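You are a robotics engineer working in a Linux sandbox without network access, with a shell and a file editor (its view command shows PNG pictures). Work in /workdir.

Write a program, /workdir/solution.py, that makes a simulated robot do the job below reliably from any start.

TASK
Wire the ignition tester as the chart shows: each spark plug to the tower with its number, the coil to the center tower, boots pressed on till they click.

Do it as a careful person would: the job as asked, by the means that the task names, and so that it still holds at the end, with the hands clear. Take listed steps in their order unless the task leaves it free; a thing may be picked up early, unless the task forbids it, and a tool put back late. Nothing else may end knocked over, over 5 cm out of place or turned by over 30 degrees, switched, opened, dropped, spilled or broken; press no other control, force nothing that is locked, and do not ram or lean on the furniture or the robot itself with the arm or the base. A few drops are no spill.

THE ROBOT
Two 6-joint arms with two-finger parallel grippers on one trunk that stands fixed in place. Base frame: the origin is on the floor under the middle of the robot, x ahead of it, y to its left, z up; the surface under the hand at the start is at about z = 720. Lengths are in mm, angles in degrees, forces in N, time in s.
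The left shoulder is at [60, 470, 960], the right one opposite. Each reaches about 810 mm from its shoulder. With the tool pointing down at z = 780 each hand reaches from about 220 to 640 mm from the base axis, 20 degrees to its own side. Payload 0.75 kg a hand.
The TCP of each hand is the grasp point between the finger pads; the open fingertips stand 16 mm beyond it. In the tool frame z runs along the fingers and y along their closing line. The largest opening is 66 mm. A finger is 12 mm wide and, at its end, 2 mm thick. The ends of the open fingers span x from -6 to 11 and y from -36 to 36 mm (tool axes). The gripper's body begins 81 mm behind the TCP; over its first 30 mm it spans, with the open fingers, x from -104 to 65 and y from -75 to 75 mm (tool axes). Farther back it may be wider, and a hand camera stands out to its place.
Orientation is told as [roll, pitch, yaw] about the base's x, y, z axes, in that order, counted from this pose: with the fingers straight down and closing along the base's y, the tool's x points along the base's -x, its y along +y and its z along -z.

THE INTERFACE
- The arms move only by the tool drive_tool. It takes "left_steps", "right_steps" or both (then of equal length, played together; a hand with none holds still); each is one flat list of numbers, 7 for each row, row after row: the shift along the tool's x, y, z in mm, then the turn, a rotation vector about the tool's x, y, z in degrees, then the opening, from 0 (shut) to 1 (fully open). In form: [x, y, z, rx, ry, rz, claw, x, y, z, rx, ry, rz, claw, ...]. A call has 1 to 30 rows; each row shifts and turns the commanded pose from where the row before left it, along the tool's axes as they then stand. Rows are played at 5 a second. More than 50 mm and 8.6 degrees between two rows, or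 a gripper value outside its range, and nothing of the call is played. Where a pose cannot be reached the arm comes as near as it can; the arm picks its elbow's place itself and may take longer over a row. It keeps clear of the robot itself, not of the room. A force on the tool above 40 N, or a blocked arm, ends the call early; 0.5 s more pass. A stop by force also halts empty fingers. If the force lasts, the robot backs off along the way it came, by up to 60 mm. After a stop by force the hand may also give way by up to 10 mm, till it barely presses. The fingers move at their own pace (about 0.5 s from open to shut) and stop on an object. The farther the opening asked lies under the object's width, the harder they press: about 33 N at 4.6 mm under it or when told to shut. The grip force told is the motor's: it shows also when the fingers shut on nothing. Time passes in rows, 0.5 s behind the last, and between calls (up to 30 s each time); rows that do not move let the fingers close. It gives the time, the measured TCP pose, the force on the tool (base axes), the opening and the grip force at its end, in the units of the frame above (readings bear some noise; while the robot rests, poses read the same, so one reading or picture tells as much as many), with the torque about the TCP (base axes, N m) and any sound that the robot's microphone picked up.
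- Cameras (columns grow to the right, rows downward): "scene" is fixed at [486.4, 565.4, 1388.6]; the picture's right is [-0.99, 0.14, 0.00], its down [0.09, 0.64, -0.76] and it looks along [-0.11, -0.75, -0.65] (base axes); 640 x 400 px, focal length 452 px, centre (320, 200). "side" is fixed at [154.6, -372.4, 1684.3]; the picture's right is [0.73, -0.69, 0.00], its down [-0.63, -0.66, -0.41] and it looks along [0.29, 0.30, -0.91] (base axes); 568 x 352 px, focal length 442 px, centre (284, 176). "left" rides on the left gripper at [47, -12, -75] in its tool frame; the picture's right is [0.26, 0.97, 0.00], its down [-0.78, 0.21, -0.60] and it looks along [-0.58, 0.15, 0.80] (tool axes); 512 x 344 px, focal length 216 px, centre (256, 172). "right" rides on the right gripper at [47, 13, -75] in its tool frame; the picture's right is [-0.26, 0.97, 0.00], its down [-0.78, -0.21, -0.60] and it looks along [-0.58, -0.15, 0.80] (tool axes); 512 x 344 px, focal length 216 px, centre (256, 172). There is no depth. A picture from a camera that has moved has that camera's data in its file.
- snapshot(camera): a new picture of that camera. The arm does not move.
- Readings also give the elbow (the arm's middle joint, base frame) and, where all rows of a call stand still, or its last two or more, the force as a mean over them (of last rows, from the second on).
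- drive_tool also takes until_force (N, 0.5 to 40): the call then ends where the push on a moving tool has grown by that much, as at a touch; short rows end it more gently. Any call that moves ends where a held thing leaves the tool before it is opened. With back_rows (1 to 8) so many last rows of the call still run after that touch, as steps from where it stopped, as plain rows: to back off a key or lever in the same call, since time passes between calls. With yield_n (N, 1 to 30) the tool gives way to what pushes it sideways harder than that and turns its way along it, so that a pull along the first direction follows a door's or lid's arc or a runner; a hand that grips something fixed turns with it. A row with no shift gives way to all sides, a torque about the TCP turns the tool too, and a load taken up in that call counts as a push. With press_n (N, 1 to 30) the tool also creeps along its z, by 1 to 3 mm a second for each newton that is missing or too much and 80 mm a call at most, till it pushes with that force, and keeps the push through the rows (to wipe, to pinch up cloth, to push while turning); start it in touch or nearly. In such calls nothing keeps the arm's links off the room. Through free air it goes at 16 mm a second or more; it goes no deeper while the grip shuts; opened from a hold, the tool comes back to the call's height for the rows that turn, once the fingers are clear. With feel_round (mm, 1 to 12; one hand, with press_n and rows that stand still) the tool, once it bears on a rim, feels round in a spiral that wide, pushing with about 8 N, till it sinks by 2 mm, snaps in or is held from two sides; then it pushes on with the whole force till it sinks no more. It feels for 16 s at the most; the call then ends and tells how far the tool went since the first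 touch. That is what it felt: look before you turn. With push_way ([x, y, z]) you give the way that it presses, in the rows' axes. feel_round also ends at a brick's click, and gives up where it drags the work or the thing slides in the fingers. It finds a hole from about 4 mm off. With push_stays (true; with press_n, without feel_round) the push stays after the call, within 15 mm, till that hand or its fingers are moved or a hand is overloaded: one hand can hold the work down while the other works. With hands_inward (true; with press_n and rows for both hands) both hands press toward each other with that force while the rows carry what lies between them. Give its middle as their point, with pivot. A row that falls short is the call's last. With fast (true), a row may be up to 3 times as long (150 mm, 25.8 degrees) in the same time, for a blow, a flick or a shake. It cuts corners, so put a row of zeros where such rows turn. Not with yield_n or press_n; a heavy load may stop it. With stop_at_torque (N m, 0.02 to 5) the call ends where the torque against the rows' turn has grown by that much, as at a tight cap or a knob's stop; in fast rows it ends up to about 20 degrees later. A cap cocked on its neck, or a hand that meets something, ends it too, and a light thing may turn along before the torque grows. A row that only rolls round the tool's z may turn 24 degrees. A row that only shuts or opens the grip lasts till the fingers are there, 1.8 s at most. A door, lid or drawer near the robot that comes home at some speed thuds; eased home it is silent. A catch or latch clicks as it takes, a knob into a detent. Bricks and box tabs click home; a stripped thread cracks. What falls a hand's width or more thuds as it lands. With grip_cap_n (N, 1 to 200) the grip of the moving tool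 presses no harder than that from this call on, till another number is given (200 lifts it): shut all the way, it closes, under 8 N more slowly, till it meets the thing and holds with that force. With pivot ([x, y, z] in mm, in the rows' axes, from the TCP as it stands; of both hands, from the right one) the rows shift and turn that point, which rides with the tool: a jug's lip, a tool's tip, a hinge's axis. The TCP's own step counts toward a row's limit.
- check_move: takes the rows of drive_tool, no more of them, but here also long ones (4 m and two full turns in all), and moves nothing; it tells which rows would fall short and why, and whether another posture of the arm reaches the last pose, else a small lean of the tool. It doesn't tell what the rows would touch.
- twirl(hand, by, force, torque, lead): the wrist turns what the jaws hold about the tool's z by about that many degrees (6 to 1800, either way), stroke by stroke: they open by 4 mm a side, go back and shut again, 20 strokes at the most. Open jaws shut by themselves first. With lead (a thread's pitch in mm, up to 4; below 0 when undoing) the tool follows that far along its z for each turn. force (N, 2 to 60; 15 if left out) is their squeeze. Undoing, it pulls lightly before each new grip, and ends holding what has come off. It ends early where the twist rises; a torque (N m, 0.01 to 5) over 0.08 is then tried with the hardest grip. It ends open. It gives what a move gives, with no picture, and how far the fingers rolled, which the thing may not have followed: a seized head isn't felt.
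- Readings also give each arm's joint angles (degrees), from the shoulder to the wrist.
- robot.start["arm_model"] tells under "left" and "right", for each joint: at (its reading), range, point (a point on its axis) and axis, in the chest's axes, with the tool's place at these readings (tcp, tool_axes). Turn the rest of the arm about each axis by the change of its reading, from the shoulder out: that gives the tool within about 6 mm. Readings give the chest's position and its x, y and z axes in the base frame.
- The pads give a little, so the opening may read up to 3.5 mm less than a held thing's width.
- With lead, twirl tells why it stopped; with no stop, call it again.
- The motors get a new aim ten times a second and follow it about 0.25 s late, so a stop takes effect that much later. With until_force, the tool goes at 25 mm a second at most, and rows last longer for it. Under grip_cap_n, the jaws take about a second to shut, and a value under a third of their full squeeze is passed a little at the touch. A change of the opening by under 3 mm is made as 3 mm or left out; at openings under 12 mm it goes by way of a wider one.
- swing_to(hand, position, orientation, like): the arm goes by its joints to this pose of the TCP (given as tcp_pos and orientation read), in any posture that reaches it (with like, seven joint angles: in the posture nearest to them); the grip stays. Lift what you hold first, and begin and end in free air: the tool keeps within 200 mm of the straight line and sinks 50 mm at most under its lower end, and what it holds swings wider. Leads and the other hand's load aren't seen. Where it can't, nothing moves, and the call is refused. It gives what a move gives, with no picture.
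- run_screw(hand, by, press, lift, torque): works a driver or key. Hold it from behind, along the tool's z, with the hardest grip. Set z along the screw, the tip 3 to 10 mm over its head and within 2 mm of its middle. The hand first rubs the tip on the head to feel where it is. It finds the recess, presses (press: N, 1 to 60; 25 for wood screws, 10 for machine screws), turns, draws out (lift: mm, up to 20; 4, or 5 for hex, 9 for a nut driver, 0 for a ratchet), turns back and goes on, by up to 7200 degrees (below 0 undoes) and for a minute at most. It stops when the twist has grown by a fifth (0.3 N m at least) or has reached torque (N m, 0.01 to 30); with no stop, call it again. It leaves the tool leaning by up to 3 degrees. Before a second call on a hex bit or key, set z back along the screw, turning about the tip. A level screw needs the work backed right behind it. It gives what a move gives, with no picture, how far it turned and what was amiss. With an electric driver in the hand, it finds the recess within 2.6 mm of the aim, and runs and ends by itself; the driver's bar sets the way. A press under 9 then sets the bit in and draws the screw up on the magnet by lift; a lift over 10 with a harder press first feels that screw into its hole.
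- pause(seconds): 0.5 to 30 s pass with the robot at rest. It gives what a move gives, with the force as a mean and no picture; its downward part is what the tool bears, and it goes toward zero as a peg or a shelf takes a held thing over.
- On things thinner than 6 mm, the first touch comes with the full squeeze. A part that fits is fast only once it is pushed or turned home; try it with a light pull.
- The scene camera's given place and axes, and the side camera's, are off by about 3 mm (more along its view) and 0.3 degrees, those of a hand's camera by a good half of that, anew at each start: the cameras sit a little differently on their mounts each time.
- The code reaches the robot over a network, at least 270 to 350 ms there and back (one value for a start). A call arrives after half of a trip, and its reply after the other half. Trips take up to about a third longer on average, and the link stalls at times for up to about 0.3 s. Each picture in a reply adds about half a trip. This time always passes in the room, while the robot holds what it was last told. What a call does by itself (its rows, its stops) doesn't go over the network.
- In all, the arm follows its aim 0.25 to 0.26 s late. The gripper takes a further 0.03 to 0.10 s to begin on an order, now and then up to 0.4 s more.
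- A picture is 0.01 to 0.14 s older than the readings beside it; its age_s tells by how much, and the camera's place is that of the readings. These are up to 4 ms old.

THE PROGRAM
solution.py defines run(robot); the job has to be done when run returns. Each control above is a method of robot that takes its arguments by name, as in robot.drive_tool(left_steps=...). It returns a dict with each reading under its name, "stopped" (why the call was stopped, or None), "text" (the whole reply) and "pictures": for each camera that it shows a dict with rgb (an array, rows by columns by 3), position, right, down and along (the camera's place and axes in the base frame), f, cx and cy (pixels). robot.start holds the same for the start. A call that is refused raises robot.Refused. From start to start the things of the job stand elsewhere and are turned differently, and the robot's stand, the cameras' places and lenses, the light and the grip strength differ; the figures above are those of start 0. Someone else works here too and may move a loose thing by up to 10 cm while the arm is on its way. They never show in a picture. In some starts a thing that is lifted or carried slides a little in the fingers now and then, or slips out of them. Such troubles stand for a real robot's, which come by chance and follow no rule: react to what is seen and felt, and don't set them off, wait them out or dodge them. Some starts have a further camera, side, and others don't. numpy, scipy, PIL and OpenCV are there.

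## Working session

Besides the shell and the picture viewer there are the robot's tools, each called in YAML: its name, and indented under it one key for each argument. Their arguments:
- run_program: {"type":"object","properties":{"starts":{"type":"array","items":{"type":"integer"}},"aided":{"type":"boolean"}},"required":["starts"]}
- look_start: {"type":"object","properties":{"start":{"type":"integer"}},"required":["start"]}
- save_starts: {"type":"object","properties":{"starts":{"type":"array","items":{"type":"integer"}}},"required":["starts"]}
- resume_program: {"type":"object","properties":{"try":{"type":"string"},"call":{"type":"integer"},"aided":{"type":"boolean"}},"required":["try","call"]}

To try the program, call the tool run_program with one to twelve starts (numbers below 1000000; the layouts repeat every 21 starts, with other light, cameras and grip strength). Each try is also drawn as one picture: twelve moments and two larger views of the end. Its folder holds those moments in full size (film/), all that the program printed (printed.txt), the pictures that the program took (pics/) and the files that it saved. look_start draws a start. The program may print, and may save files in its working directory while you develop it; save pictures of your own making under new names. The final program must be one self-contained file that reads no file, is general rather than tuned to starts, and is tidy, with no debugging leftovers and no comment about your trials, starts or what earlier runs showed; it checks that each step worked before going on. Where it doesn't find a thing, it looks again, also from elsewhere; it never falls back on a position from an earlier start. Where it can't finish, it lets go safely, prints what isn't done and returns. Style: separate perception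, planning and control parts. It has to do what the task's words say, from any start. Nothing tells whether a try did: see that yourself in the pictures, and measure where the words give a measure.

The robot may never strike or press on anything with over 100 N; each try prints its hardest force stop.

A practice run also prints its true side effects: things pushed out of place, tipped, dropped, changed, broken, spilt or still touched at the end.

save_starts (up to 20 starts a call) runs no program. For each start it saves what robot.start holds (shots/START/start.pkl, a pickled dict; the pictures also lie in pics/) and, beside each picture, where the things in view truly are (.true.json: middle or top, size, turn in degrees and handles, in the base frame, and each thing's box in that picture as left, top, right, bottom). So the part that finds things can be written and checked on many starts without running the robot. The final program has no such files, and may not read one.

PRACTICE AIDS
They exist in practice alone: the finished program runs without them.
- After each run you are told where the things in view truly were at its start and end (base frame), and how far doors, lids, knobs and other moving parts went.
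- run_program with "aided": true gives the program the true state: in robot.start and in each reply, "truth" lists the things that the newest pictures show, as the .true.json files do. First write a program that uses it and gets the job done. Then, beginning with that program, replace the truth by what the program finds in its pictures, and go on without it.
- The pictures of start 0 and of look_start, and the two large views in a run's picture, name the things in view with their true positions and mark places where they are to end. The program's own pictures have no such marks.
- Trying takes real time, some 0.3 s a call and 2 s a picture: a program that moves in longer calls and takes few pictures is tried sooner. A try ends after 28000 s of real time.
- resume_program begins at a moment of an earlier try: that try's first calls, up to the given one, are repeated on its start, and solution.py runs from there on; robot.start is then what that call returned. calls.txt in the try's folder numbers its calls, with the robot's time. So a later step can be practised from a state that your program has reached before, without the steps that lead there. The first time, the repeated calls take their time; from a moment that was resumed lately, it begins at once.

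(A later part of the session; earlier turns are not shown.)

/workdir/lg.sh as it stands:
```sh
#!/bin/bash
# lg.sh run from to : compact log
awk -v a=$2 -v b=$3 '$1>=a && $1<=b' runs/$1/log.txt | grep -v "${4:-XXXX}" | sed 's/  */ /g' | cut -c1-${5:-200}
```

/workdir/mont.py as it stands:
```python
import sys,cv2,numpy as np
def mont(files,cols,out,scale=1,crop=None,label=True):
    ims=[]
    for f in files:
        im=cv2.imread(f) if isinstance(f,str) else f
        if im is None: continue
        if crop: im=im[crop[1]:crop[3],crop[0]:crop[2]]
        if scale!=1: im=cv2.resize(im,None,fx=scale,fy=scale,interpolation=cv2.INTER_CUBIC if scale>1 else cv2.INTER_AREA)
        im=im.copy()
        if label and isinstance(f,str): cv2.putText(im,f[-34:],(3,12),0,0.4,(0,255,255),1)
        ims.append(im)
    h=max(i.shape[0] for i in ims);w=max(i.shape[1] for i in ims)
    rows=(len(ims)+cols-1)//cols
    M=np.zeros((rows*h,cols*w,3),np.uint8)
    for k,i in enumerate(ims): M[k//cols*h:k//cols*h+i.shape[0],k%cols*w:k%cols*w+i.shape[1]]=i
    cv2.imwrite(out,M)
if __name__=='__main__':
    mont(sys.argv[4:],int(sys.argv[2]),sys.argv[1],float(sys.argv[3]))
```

```bash
cd /workdir && cat pk.py | head -40; grep -h "closer" runs/023_start{36,10,11}/log.txt | sed 's/  */ /g' | awk '$3<0.7'; ./lg.sh 023_start36 840 1005 "boot \|look " 170
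```

```text
import sys,glob,re
from mont import mont
def pics_at(run,times):
    out=[]
    calls=[l.split() for l in open(f'/workdir/runs/{run}/calls.txt')]
    sn=[(int(c[0]),float(c[1])) for c in calls if c[3]=='snapshot']
    fs=sorted(glob.glob(f'/workdir/runs/{run}/pics/*.png'));fs=[f for f in fs if not f.split('/')[-1].startswith('000')]
    fs.sort(key=lambda f:int(f.split('/')[-1].split('_')[0]))
    assert len(fs)==len(sn),(len(fs),len(sn))
    for t in times:
        k=min(range(len(sn)),key=lambda k:abs(sn[k][1]-t-0.6));out.append(fs[k])
    return out
if __name__=='__main__':
    fs=[]
    for a in sys.argv[3:]:
        run,ts=a.split(':');fs+=pics_at(run,[float(t) for t in ts.split(',')])
    print(fs);mont(fs,int(sys.argv[1]),'v/m.png',float(sys.argv[2]))
449 closer 0.53 [1. 0.3 1.6] 0.11 0.59
813 closer 0.53 [-1.5 -0.7 3.9] 2.86 0.42
978 closer 0.0 [ 0.1 -0. -0.1] 0.11 -1.22
809 closer 0.53 [-1.8 -3.4 0.9] 4.43 0.38
201 closer 0.53 [-1.4 3.3 0.5] 0.92 0.91
814 closer 0.57 [-2. -3.3 1.3] 7.0 0.5
862 closer 0.64 [-2.2 -2.5 1.1] 5.87 0.33
842 path 0 0.0 True [38, 28, 54, 7, 91, -55] [21, -19, 110, 0, 89, 21]
846 seatings [1.1 1.1 1.1 1.1] [9.3 7. ]
846 option direct left [-37. 194. 24.] 12.76 grasp 0.45 66 32.0 1 32.0 rel 1.25
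846 option both hands right [-37. 194. 24.] 14.42 grasp 2.27 60 84.0 1 22.0 rel 1.25
846 option both hands left [-37. 194. 24.] 9.3 grasp 2.65 85 84.0 1 22.0 rel 1.25
846 plan tower 1 left [-37. 194. 24.] both hands 9.3 [-34.3 153. 65.1]
866 path 0 0.0 True [21, -19, 110, 1, 89, 20] [57, 54, 79, -102, 43, 88]
873 down [13.3 -7.6 -7. -0.1 -0. -0.2] [-8.9 10.6 6.4]
874 down [ 5.9 -1.5 -1.7 -0.1 -0.2 -0.1] [-8.2 9.7 5.4]
875 down [-0.8 -0.2 -0.6 0.1 -0.2 -0.1] [-9.8 10.5 6.7]
875 down [-0.8 -0.2 -0.6 0.1 -0.2 -0.1] [-9.8 10.5 6.7]
877 width 6.3
878 path 0 0.0 True [55, 54, 72, -96, 40, 78] [72, 36, 82, -87, 39, 60]
894 meeting 3.27 [-183.9 83.9 166.1] [ 1.1 7.7 -6.3] 2.5
894 path 83 1.1 True [21, -19, 110, 0, 89, 21] [17, -25, 147, -17, 108, 16] [38, 31, 133, -32, -45, 16] [24, 49, 105, -66, -85, 7]
897 ! ["right hand out of reach, approached as far as the arm can: row 7 (row 7: the arm would meet the robot's body; short by 16.0 mm and 4.0 degrees)"]
897 path 15 0.0 True [17, -24, 143, -16, 106, 16] [35, 26, 136, -27, -48, -12] [24, 49, 105, -66, -85, 7]
898 ! ["right hand out of reach, approached as far as the arm can: row 1 (row 1: the arm would meet the robot's body; short by 24.0 mm and 5.0 degrees)"]
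898 path 31 0.6 True [17, -24, 143, -16, 104, 15] [32, 30, 124, -38, -47, -3] [24, 49, 105, -66, -85, 7]
904 path 57 0.0 True [24, 50, 105, -66, -85, 7] [24, 6, 150, -28, -18, 5] [37, -31, 135, -27, 99, 45] [21, -19, 110, 0, 89, 21]
912 path 0 0.0 True [72, 38, 82, -88, 39, 60] [78, 44, 73, -75, 48, 65]
930 meeting 3.27 [-230.5 54.5 137.7] [-1.1 6.7 -7.3] 2.59
930 path 39 0.0 True [22, -19, 110, 0, 90, 21] [29, -12, 143, -14, 45, 8] [25, 24, 135, -47, -47, 1] [22, 52, 109, -76, -91, 13]
937 path 30 0.1 True [22, 52, 109, -76, -90, 13] [27, 34, 133, -42, -60, -19] [22, -33, 125, -7, 90, 22] [21, -19, 110, 0, 89, 21]
944 path 0 0.0 True [78, 44, 73, -75, 48, 65] [60, 37, 60, -13, 43, 31]
958 meeting 3.38 [-189.8 69.8 179.8] [-6.6 3.3 -6.7] 2.43
958 path 33 0.4 True [22, -19, 111, -1, 89, 21] [46, 25, 149, 5, -75, 38] [35, 45, 127, -35, -95, 49]
964 path 3 0.1 True [35, 45, 127, -35, -95, 49] [41, 9, 149, 29, -32, -13] [22, 30, 109, 89, 69, -91]
973 offer 2 0.98 10.71 [-8.2 0. 6.9]
973 taking 2.21 118.62
976 path 13 0.0 True [22, 30, 109, 88, 69, -92] [23, 34, 117, 107, 77, -109] [30, 40, 119, 132, 81, -124]
978 closer 0.0 [ 0.1 -0. -0.1] 0.11 -1.22
980 ! ['stopped in row 1 (left hand): the held thing left the tool; the commanded pose is now the measured one']
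983 path 3 0.0 True [28, 41, 123, 130, 85, -127] [33, 8, 147, 111, 84, -105] [21, -19, 110, 0, 89, 21]
991 path 0 0.0 True [60, 39, 61, -14, 43, 32] [53, 46, 54, 25, 45, -47]
```

```bash
cd /workdir && ./lg.sh 023_start33 25 60 "look " 210; ./lg.sh 023_start33 262 336 "look \|path" 190
```

```text
28 path 0 0.0 True [37, 19, 69, 9, 87, -59] [21, -19, 110, 0, 89, 21]
32 boot 0 coil b [ 0. 150. 145.] [ -0. -0. -10.] 1.0 mate 3 16.12 0.82
32 boot 1 y [-165. -302. 15.] [ -0.4 -10. -0.7] 0.97 mate 4 10.79 0.95
32 boot 2 y [ -84. -261. 9.] [ 0.3 -10. -0. ] 0.96 mate 5 11.2 0.96
32 boot 3 b [-114. 245. 9.] [-10. 0.1 0. ] 0.95 mate 0 16.12 0.82
32 boot 4 y [-165. 147. 9.] [-0.2 10. -0. ] 0.95 mate 1 10.79 0.95
32 boot 5 y [-83. 189. 9.] [-0.3 10. 0. ] 0.94 mate 2 11.2 0.96
32 boot 6 y [-190. 69. 9.] [-0.7 10. 0. ] 0.93 mate 8 10.69 0.98
32 boot 7 y [-107. -339. 9.] [ 0.3 -10. -0. ] 0.92 mate 9 11.35 0.96
32 boot 8 y [-176. -378. 14.] [ 0.2 -10. -1. ] 0.91 mate 6 10.69 0.98
32 boot 9 y [-120. 111. 9.] [ 0.2 10. -0. ] 0.91 mate 7 11.35 0.96
32 seatings [1.2 1.1 1.1 1.1] []
32 option direct right [-165. -302. 15.] 14.05 grasp 10.79 66 32.0 1 32.0 rel 2.2
32 option direct right [-176. -378. 14.] 3.73 grasp 0.3 66 32.0 1 32.0 rel 2.37
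32 option direct right [ -84. -261. 9.] 5.56 grasp 1.55 60 32.0 1 32.0 rel 2.93
32 option direct right [-107. -339. 9.] 4.51 grasp 0.26 60 32.0 1 32.0 rel 3.17
32 option direct right [-83. 189. 9.] 31.12 grasp 8.12 54 32.0 1 32.0 rel 21.88
32 option direct right [-165. 147. 9.] 24.73 grasp 0.64 60 32.0 1 32.0 rel 23.02
32 option direct right [-190. 69. 9.] 27.44 grasp 0.95 60 32.0 1 32.0 rel 25.43
32 option direct right [-120. 111. 9.] 30.54 grasp 2.12 66 32.0 1 32.0 rel 27.35
32 plan plug 3 right [-176. -378. 14.] direct 3.73 [-176. -371.6 14.6]
42 path 0 0.0 True [21, -19, 110, 0, 89, 21] [11, 20, 131, -19, 43, -61]
45 closer 0.92 [ 1.7 -0.6 -2.5] 2.13 1.0
48 down [ -4.9 -0.4 -19.9 -0.3 1. -0.6] [-6.6 -2.7 4.9]
49 down [-1.3 -0.5 -6.7 0.3 -0.1 -0. ] [-6. -2.4 5.2]
50 down [-1.4 -1.5 -0.1 -0.3 0.2 -0.2] [3.1 1.5 4.4]
51 down [ 0. 0.9 0.8 0.2 0.1 -0.2] [ 0.8 -0.1 3.7]
53 width 16.7
54 detour [ 0. -229.5 83. ] 0.53 0
54 path 5 0.0 True [15, 20, 130, -23, 48, -55] [19, -2, 135, -9, 31, -37] [11, 19, 138, -11, -46, 3]
57 ! ['heard: thud', 'stopped in row 6 (right hand): the held thing left the tool; the commanded pose is now the measured one']
57 SETBACK plug 3 the way to plug 3 is blocked
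60 path 0 0.0 True [19, -2, 132, -11, 45, -44] [21, -19, 110, 0, 89, 21]
272 boot 0 coil b [ 0. 150. 145.] [ -0. -0. -10.] 1.0 mate 5 16.27 0.87
272 boot 1 plug 3 y [ 0. -230. 86.] [ -0. -0. -10.] 1.0 mate 2 50.0 0.95
272 boot 2 tower 3 y [ 31. 31. 139.] [ -0. -0. -10.] 1.0 mate 1 50.0 0.95
272 boot 3 y [-113. -341. 9.] [ 2.7 -9.6 -0. ] 0.98 mate 4 11.69 0.98
272 boot 4 y [-132. 104. 9.] [ 0.3 10. -0. ] 0.97 mate 3 11.69 0.98
272 boot 5 b [-112. 246. 9.] [-10. 0. 0.] 0.96 mate 0 16.27 0.87
272 boot 6 y [ -83. -261. 9.] [ 0.2 -10. -0. ] 0.94 mate 7 11.29 0.97
272 boot 7 y [-83. 189. 9.] [-0.3 10. 0. ] 0.94 mate 6 11.29 0.97
272 seatings [1.4 1.3 1.3 1.2] []
272 option direct right [-113. -341. 9.] 2.89 grasp 0.3 60 32.0 1 32.0 rel 1.34
272 option direct right [ -83. -261. 9.] 5.74 grasp 2.46 54 32.0 1 32.0 rel 1.97
272 option direct right [-83. 189. 9.] 25.43 grasp 8.12 54 32.0 1 32.0 rel 15.99
272 option direct right [-132. 104. 9.] 23.53 grasp 1.07 66 32.0 1 32.0 rel 21.3
272 plan plug 2 right [-113. -341. 9.] direct 2.89 [-114.3 -334.9 9. ]
283 closer 0.75 [-0. 2.3 0.6] 13.72 0.97
285 down [ 3.2 1. -18. 0.5 0.3 -0.3] [-7.8 -4.6 3.3]
286 down [ 0.8 0.9 -14.6 0.6 -0.3 -0.3] [-14.1 -4.6 27.3]
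288 ! ['stopped in row 2 (right hand): the force on the tool passed its limit at 48 N (the readings are from after the stop); the commanded pose is now the measured one']
288 SETBACK plug 2 the fingers met something
322 boot 0 coil b [ 0. 150. 145.] [ -0. -0. -10.] 1.0 mate 4 16.16 0.84
322 boot 1 plug 3 y [ 0. -230. 86.] [ -0. -0. -10.] 1.0 mate 2 50.0 0.92
322 boot 2 tower 3 y [ 31. 31. 139.] [ -0. -0. -10.] 1.0 mate 1 50.0 0.92
322 boot 3 y [-120. 109. 9.] [-0.6 10. -0. ] 0.99 mate 8 0.64 0.99
322 boot 4 b [-114. 245. 9.] [-10. 0.2 0. ] 0.98 mate 0 16.16 0.84
322 boot 5 y [-134. 103. 9.] [ 0.1 10. -0. ] 0.96 mate 9 0.64 0.97
322 boot 6 y [ -85. -259. 14.] [ -0.1 -10. -0.2] 0.94 mate 7 11.11 0.99
322 boot 7 y [-84. 189. 9.] [ 0.2 10. -0. ] 0.94 mate 6 11.11 0.99
322 boot 8 y [-145. -344. 9.] [-1.6 -9.9 -0. ] 0.93 mate 3 0.64 0.99
322 boot 9 y [ -99. -339. 9.] [ 0.8 -10. -0. ] 0.9 mate 5 0.64 0.97
322 seatings [1.4 1.3 1.3 1.2] []
322 option direct right [ -85. -259. 14.] 4.83 grasp 1.7 66 32.0 1 32.0 rel 1.95
322 option direct right [ -99. -339. 9.] 7.63 grasp 0.28 60 32.0 1 32.0 rel 2.1
322 option direct right [-145. -344. 9.] 6.55 grasp 0.24 60 32.0 1 32.0 rel 5.05
322 option direct right [-84. 189. 9.] 22.74 grasp 5.95 54 32.0 1 32.0 rel 15.48
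322 option direct right [-120. 109. 9.] 59.46 grasp 36.48 66 32.0 1 40.0 rel 21.79
322 option direct right [-134. 103. 9.] 45.49 grasp 22.09 66 32.0 1 40.0 rel 22.22
322 plan plug 2 right [ -85. -259. 14.] direct 4.83 [ -84.6 -253.3 14.5]
335 closer 0.92 [ 1.6 0.1 -2.6] 1.1 1.0
335 SETBACK plug 2 the boot lies too deep for the fingers
```

```bash
cd /workdir && python pk.py 2 1.3 023_start36:812,977 023_start10:808 023_start11:813
```

```text
['/workdir/runs/023_start36/pics/468_left.png', '/workdir/runs/023_start36/pics/515_right.png', '/workdir/runs/023_start10/pics/482_left.png', '/workdir/runs/023_start11/pics/477_left.png']
```

View /workdir/v/m.png

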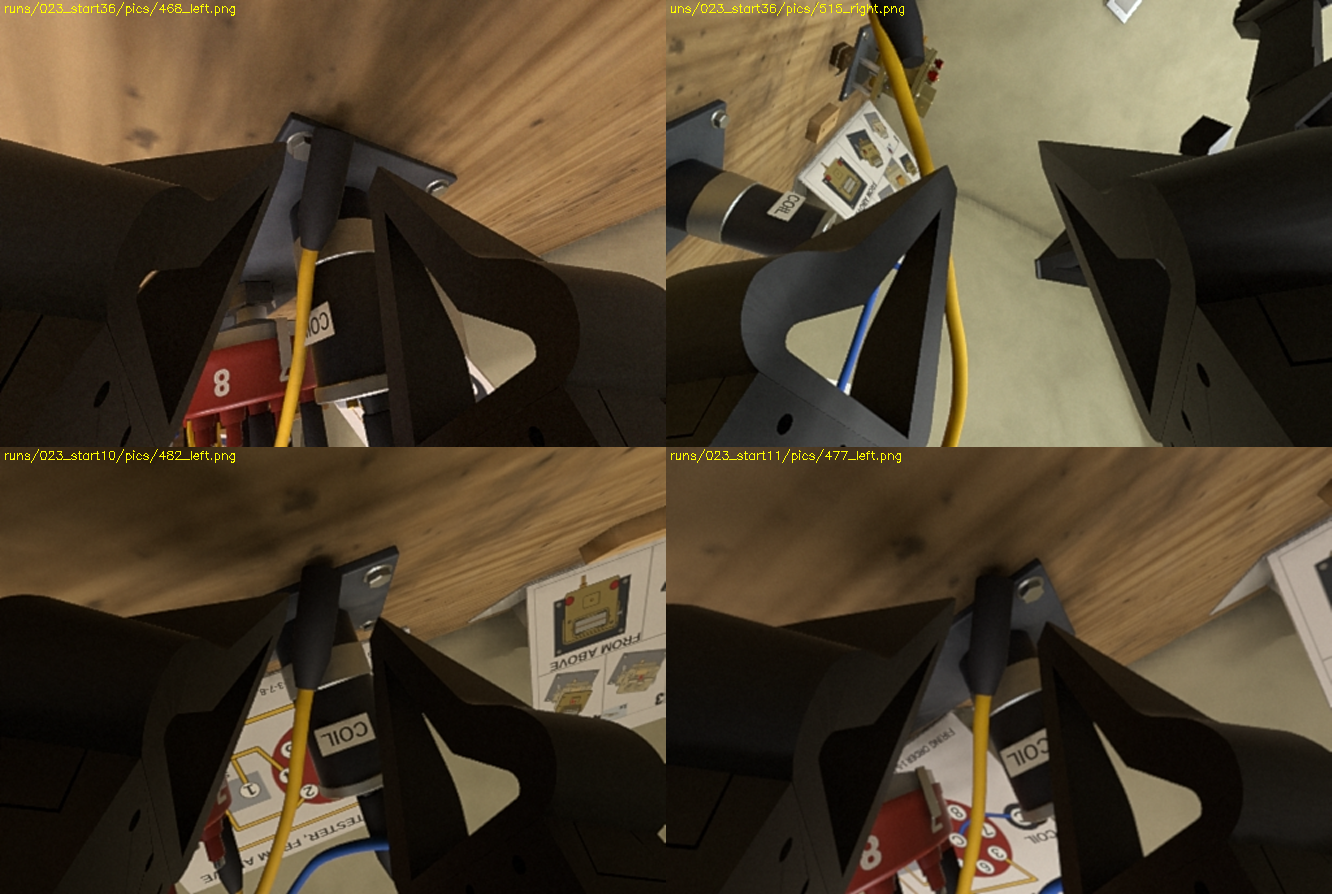

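```bash
cd /workdir && grep -n "SETBACK\|plan center" runs/023_start58/log.txt | sed 's/  */ /g' | cut -c1-200; T=$(grep "plan center" runs/023_start58/log.txt | head -1 | awk '{print $1}'); ./lg.sh 023_start58 $T $((T+260)) "look \|path\| y \[\|seatings" 160; grep -h -A7 "plan center.*both" runs/023_start*/log.txt | grep "plan\|width" | sed 's/  */ /g'
```

```text
262:366 plan center tower left [-116. 266. 9.] both hands 10.47 [-56.9 248.6 9.1]
269:393 SETBACK center tower the fingers closed to 0 mm
295:428 plan center tower left [-116. 264. 9.] both hands 13.13 [-60.2 249.3 9. ]
302:451 SETBACK center tower the fingers closed to 0 mm
328:486 plan center tower left [-125. 248. 9.] both hands 10.01 [-68.1 236.9 4. ]
335:509 SETBACK center tower the fingers closed to 0 mm
361:544 plan center tower left [-129. 246. 9.] both hands 12.94 [-71.5 240.2 4. ]
366 boot 0 coil b [ 0. 150. 145.] [ -0. -0. -10.] 1.0 mate 5 16.49 0.57
366 boot 5 b [-116. 266. 9.] [-9.7 2.6 0. ] 0.95 mate 0 16.49 0.57
366 option both hands left [-116. 266. 9.] 10.47 grasp 2.29 60 84.0 -1 22.0 rel 0.52
366 plan center tower left [-116. 266. 9.] both hands 10.47 [-56.9 248.6 9.1]
387 down [ -0.9 3. -19.3 0.1 -0.1 0.3] [ 0.4 -0.3 4.2]
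389 down [-0.3 2.5 -6.7 0.2 -0. 0.3] [ 1.6 -2.5 4.2]
390 down [-1.1 -2. 0.7 0.2 -0.1 -0.2] [ 1.9 -2.6 3.6]
391 down [-0.2 -2.7 2.5 -0.1 -0.2 -0.4] [-5.9 7.1 4.5]
393 width 0.0
393 SETBACK center tower the fingers closed to 0 mm
428 boot 0 coil b [ 0. 150. 145.] [ -0. -0. -10.] 1.0 mate 5 16.3 0.59
428 boot 5 b [-116. 264. 9.] [-9.7 2.5 0. ] 0.92 mate 0 16.3 0.59
428 option both hands left [-116. 264. 9.] 13.13 grasp 2.25 85 84.0 -1 22.0 rel 0.76
428 plan center tower left [-116. 264. 9.] both hands 13.13 [-60.2 249.3 9. ]
445 down [ -0.2 -2.5 -17.6 -0.3 0. 0.4] [-14.9 11.4 4.6]
446 down [-1.2 -0.5 -7.2 -0.1 0.1 0.1] [-15.3 12.2 4.7]
448 down [-2.9 2.5 -2.6 0.6 0.7 -0. ] [ 2.1 -0.9 4.7]
449 down [-2. 1.7 -1.8 0.4 0.4 -0.1] [-1.6 1.3 5.3]
451 width 0.0
451 SETBACK center tower the fingers closed to 0 mm
486 boot 0 coil b [ 0. 150. 145.] [ -0. -0. -10.] 1.0 mate 5 16.33 0.56
486 boot 5 b [-125. 248. 9.] [-9.8 1.9 -0. ] 0.96 mate 0 16.33 0.56
486 option both hands left [-125. 248. 9.] 10.01 grasp 2.63 60 84.0 -1 22.0 rel 0.41
486 plan center tower left [-125. 248. 9.] both hands 10.01 [-68.1 236.9 4. ]
505 down [ 0.5 -0.2 -18.4 0.1 0. 0.1] [-9.3 8.2 5.1]
506 down [ 0.1 0.3 -6.8 0.1 -0. 0.2] [-8.9 8.9 5.7]
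507 down [-0.5 0.8 0.1 0.2 0. 0.1] [-9. 9.3 6.7]
507 down [-0.5 0.8 0.1 0.2 0. 0.1] [-9. 9.3 6.7]
509 width 0.0
509 SETBACK center tower the fingers closed to 0 mm
544 boot 0 coil b [ 0. 150. 145.] [ -0. -0. -10.] 1.0 mate 5 16.44 0.61
544 boot 5 b [-129. 246. 9.] [-10. 1. -0.] 0.93 mate 0 16.44 0.61
544 option both hands left [-129. 246. 9.] 12.94 grasp 2.42 85 84.0 -1 22.0 rel 0.66
544 plan center tower left [-129. 246. 9.] both hands 12.94 [-71.5 240.2 4. ]
562 down [ 1. -1.9 -18. -0.3 -0.1 0.3] [-15.3 13. 4.2]
563 down [ 0.4 0.8 -6.8 0.3 -0.2 0.1] [-13.5 11.2 5.2]
564 down [-1.6 1.4 -0.9 0.5 0.4 0.2] [-2. 1.6 3. ]
565 down [ 0.6 -0.6 2.6 -0. -0.3 -0.3] [ 0.6 -0.6 2.6]
567 width 5.7
583 meeting 3.61 [-176.8 131.4 102.1] [-4.7 -0.8 -8.8] 3.14
594 offer 2 0.94 14.77 [ 1.6 -14. -1.6]
594 taking 2.11 110.27
598 closer 0.89 [-3.5 -8.6 0.8] 3.27 1.0
600 down [ 6.7 16.5 -4. 0.2 0.2 0.6] [-8.8 -8.4 2.6]
602 down [ 3.6 6.5 -0.2 0.1 0.1 -0.1] [-9.3 -9.2 4.2]
603 down [ 0.4 0.1 0.8 0.1 0. -0.1] [-8.9 -8.5 3.2]
603 down [ 0.4 0.1 0.8 0.1 0. -0.1] [-8.9 -8.5 3.2]
605 width 16.7
453 plan center tower left [-114. 247. 9.] both hands 9.61 [-57. 244.1 4. ]
484 width 5.5
602 plan center tower left [-114. 245. 9.] both hands 8.08 [-55.6 245.2 4. ]
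632 width 5.6
387 plan center tower left [-114. 247. 9.] both hands 9.84 [-57.7 245.2 4. ]
411 width 5.9
366 plan center tower left [-116. 266. 9.] both hands 10.47 [-56.9 248.6 9.1]
393 width 0.0
428 plan center tower left [-116. 264. 9.] both hands 13.13 [-60.2 249.3 9. ]
451 width 0.0
486 plan center tower left [-125. 248. 9.] both hands 10.01 [-68.1 236.9 4. ]
509 width 0.0
544 plan center tower left [-129. 246. 9.] both hands 12.94 [-71.5 240.2 4. ]
567 width 5.7
```

```bash
cd /workdir && ls runs/023_start4; cat prs.py | head -30; for s in 4 5 7; do echo == $s; grep -B2 -A3 "snap" runs/023_start$s/log.txt | grep -v "path\|look\|^--" | sed 's/  */ /g' | awk '/ pr /{gsub(/[][]/," "); printf "%s z%s f%s | ", $1,$5,$11} /snap/{printf "SNAP "}' | fold -w 200; echo; done
```

```text
calls.txt
film
film.png
log.txt
pics
printed.txt
solution.py
survey01.pkl
survey02.pkl
survey03.pkl
survey04.pkl
survey05.pkl
survey06.pkl
survey07.pkl
survey08.pkl
survey09.pkl
# prs.py runs : one line per press
import sys,re,glob,numpy as np
for run in sys.argv[1:]:
    post=None;rows=[]
    for l in open(f'/workdir/runs/{run}/log.txt'):
        w=l.split()
        if w[1]=='plan': post=' '.join(w[2:5]);rows=[]
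        elif w[1]=='pr': rows.append([float(x) for x in re.findall(r'-?\d+\.?\d*',l)[1:]])
        elif rows and ('snap' in l or 'SETBACK' in l or w[1]=='al'):
            R=np.array(rows);print(run[4:],w[0],post,'n',len(R),'CLICK' if 'snap' in l else 'fail','z/F:',' '.join('%.0f/%.0f'%(-r[2],r[8]) for r in R[:16]),'lat',R[-1,6:8].round());rows=[];post='  again' if 'snap' not in l else 'after'
== 4
89 z-15.7 f21.1 | 90 z-17.2 f23.4 | SNAP 92 z-20.6 f25.8 | 93 z-21. f29.4 | 169 z-15.3 f9. | 170 z-17.1 f13.1 | SNAP 172 z-20.8 f12.5 | 173 z-20.8 f14.5 | 257 z-15.5 f18.3 | 259 z-17.7 f22.1 | SNAP 26
0 z-21.2 f18.9 | 262 z-21.1 f21.7 | 355 z-18.3 f28.9 | 356 z-20.5 f30.1 | SNAP 358 z-21.6 f33.6 | 438 z-15. f11.1 | 439 z-15.9 f15.6 | SNAP 441 z-21.6 f15.5 | 442 z-21.7 f19.7 | 537 z-15.6 f21.4 | 539
 z-16.1 f26.6 | SNAP 540 z-21.2 f23.3 | 542 z-22.2 f25.7 | 624 z-17.7 f13.9 | 625 z-18.2 f17.4 | SNAP 626 z-21.6 f19.8 | 628 z-21.6 f21.6 | 706 z-15.2 f15.7 | 708 z-15.9 f20.8 | SNAP 710 z-19.6 f21.9 
| 711 z-22.1 f20.5 | 789 z-16.1 f10.9 | 790 z-17.4 f16.8 | SNAP 792 z-21.1 f18.9 | 793 z-21.3 f22.8 | 
== 5
80 z-15.9 f23.3 | 81 z-16.4 f27.3 | SNAP 83 z-21.3 f26.5 | 160 z-16.1 f14.1 | 161 z-16.8 f15. | SNAP 163 z-20.4 f18.7 | 164 z-21.5 f18. | 267 z-17.4 f31.8 | 269 z-18.8 f36.5 | SNAP 270 z-19.6 f32.9 | 
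411 z-16.8 f15. | 412 z-17.2 f12.4 | SNAP 414 z-20.4 f11.2 | 415 z-21.1 f15.2 | 495 z-16.9 f15.9 | 496 z-17.5 f20.8 | SNAP 498 z-21.2 f22.7 | 499 z-21.4 f23.8 | 589 z-16.7 f26.2 | 591 z-17.1 f28.3 | S
NAP 592 z-22.2 f28.3 | 671 z-17.4 f13.8 | 672 z-17.8 f14.3 | SNAP 674 z-21.4 f16.9 | 675 z-21.7 f19.1 | 759 z-16. f19.7 | 760 z-18.6 f22.7 | SNAP 762 z-21.5 f20.7 | 763 z-22.2 f21.6 | 845 z-15.9 f17.3
 | 846 z-16.8 f21.1 | SNAP 847 z-21.1 f23.8 | 849 z-21.9 f24.7 | 
== 7
86 z-16.8 f22.7 | 88 z-18.8 f26.1 | SNAP 89 z-20.5 f25.8 | 91 z-22.5 f28.2 | 172 z-16.5 f18.1 | 174 z-17.4 f21.7 | SNAP 176 z-20.9 f22.7 | 177 z-21. f25.7 | 264 z-17. f24.8 | 265 z-17.8 f28.4 | SNAP 2
67 z-23. f28.9 | 353 z-18.2 f16.5 | 354 z-18.7 f19.6 | SNAP 356 z-23.1 f22. | 440 z-14.1 f7.6 | 441 z-16.4 f11.9 | SNAP 443 z-20.6 f10.7 | 444 z-20.7 f13.2 | 544 z-15.4 f29.8 | 546 z-21.3 f28. | SNAP 
547 z-23.9 f26.3 | 630 z-16.6 f21. | 631 z-17.5 f25. | SNAP 633 z-22.6 f26.4 | 730 z-16.6 f21.6 | 731 z-17.1 f25.7 | SNAP 733 z-23. f25.2 | 814 z-13.2 f20.5 | 815 z-14.2 f21.8 | SNAP 817 z-23. f20.3 |
 
```

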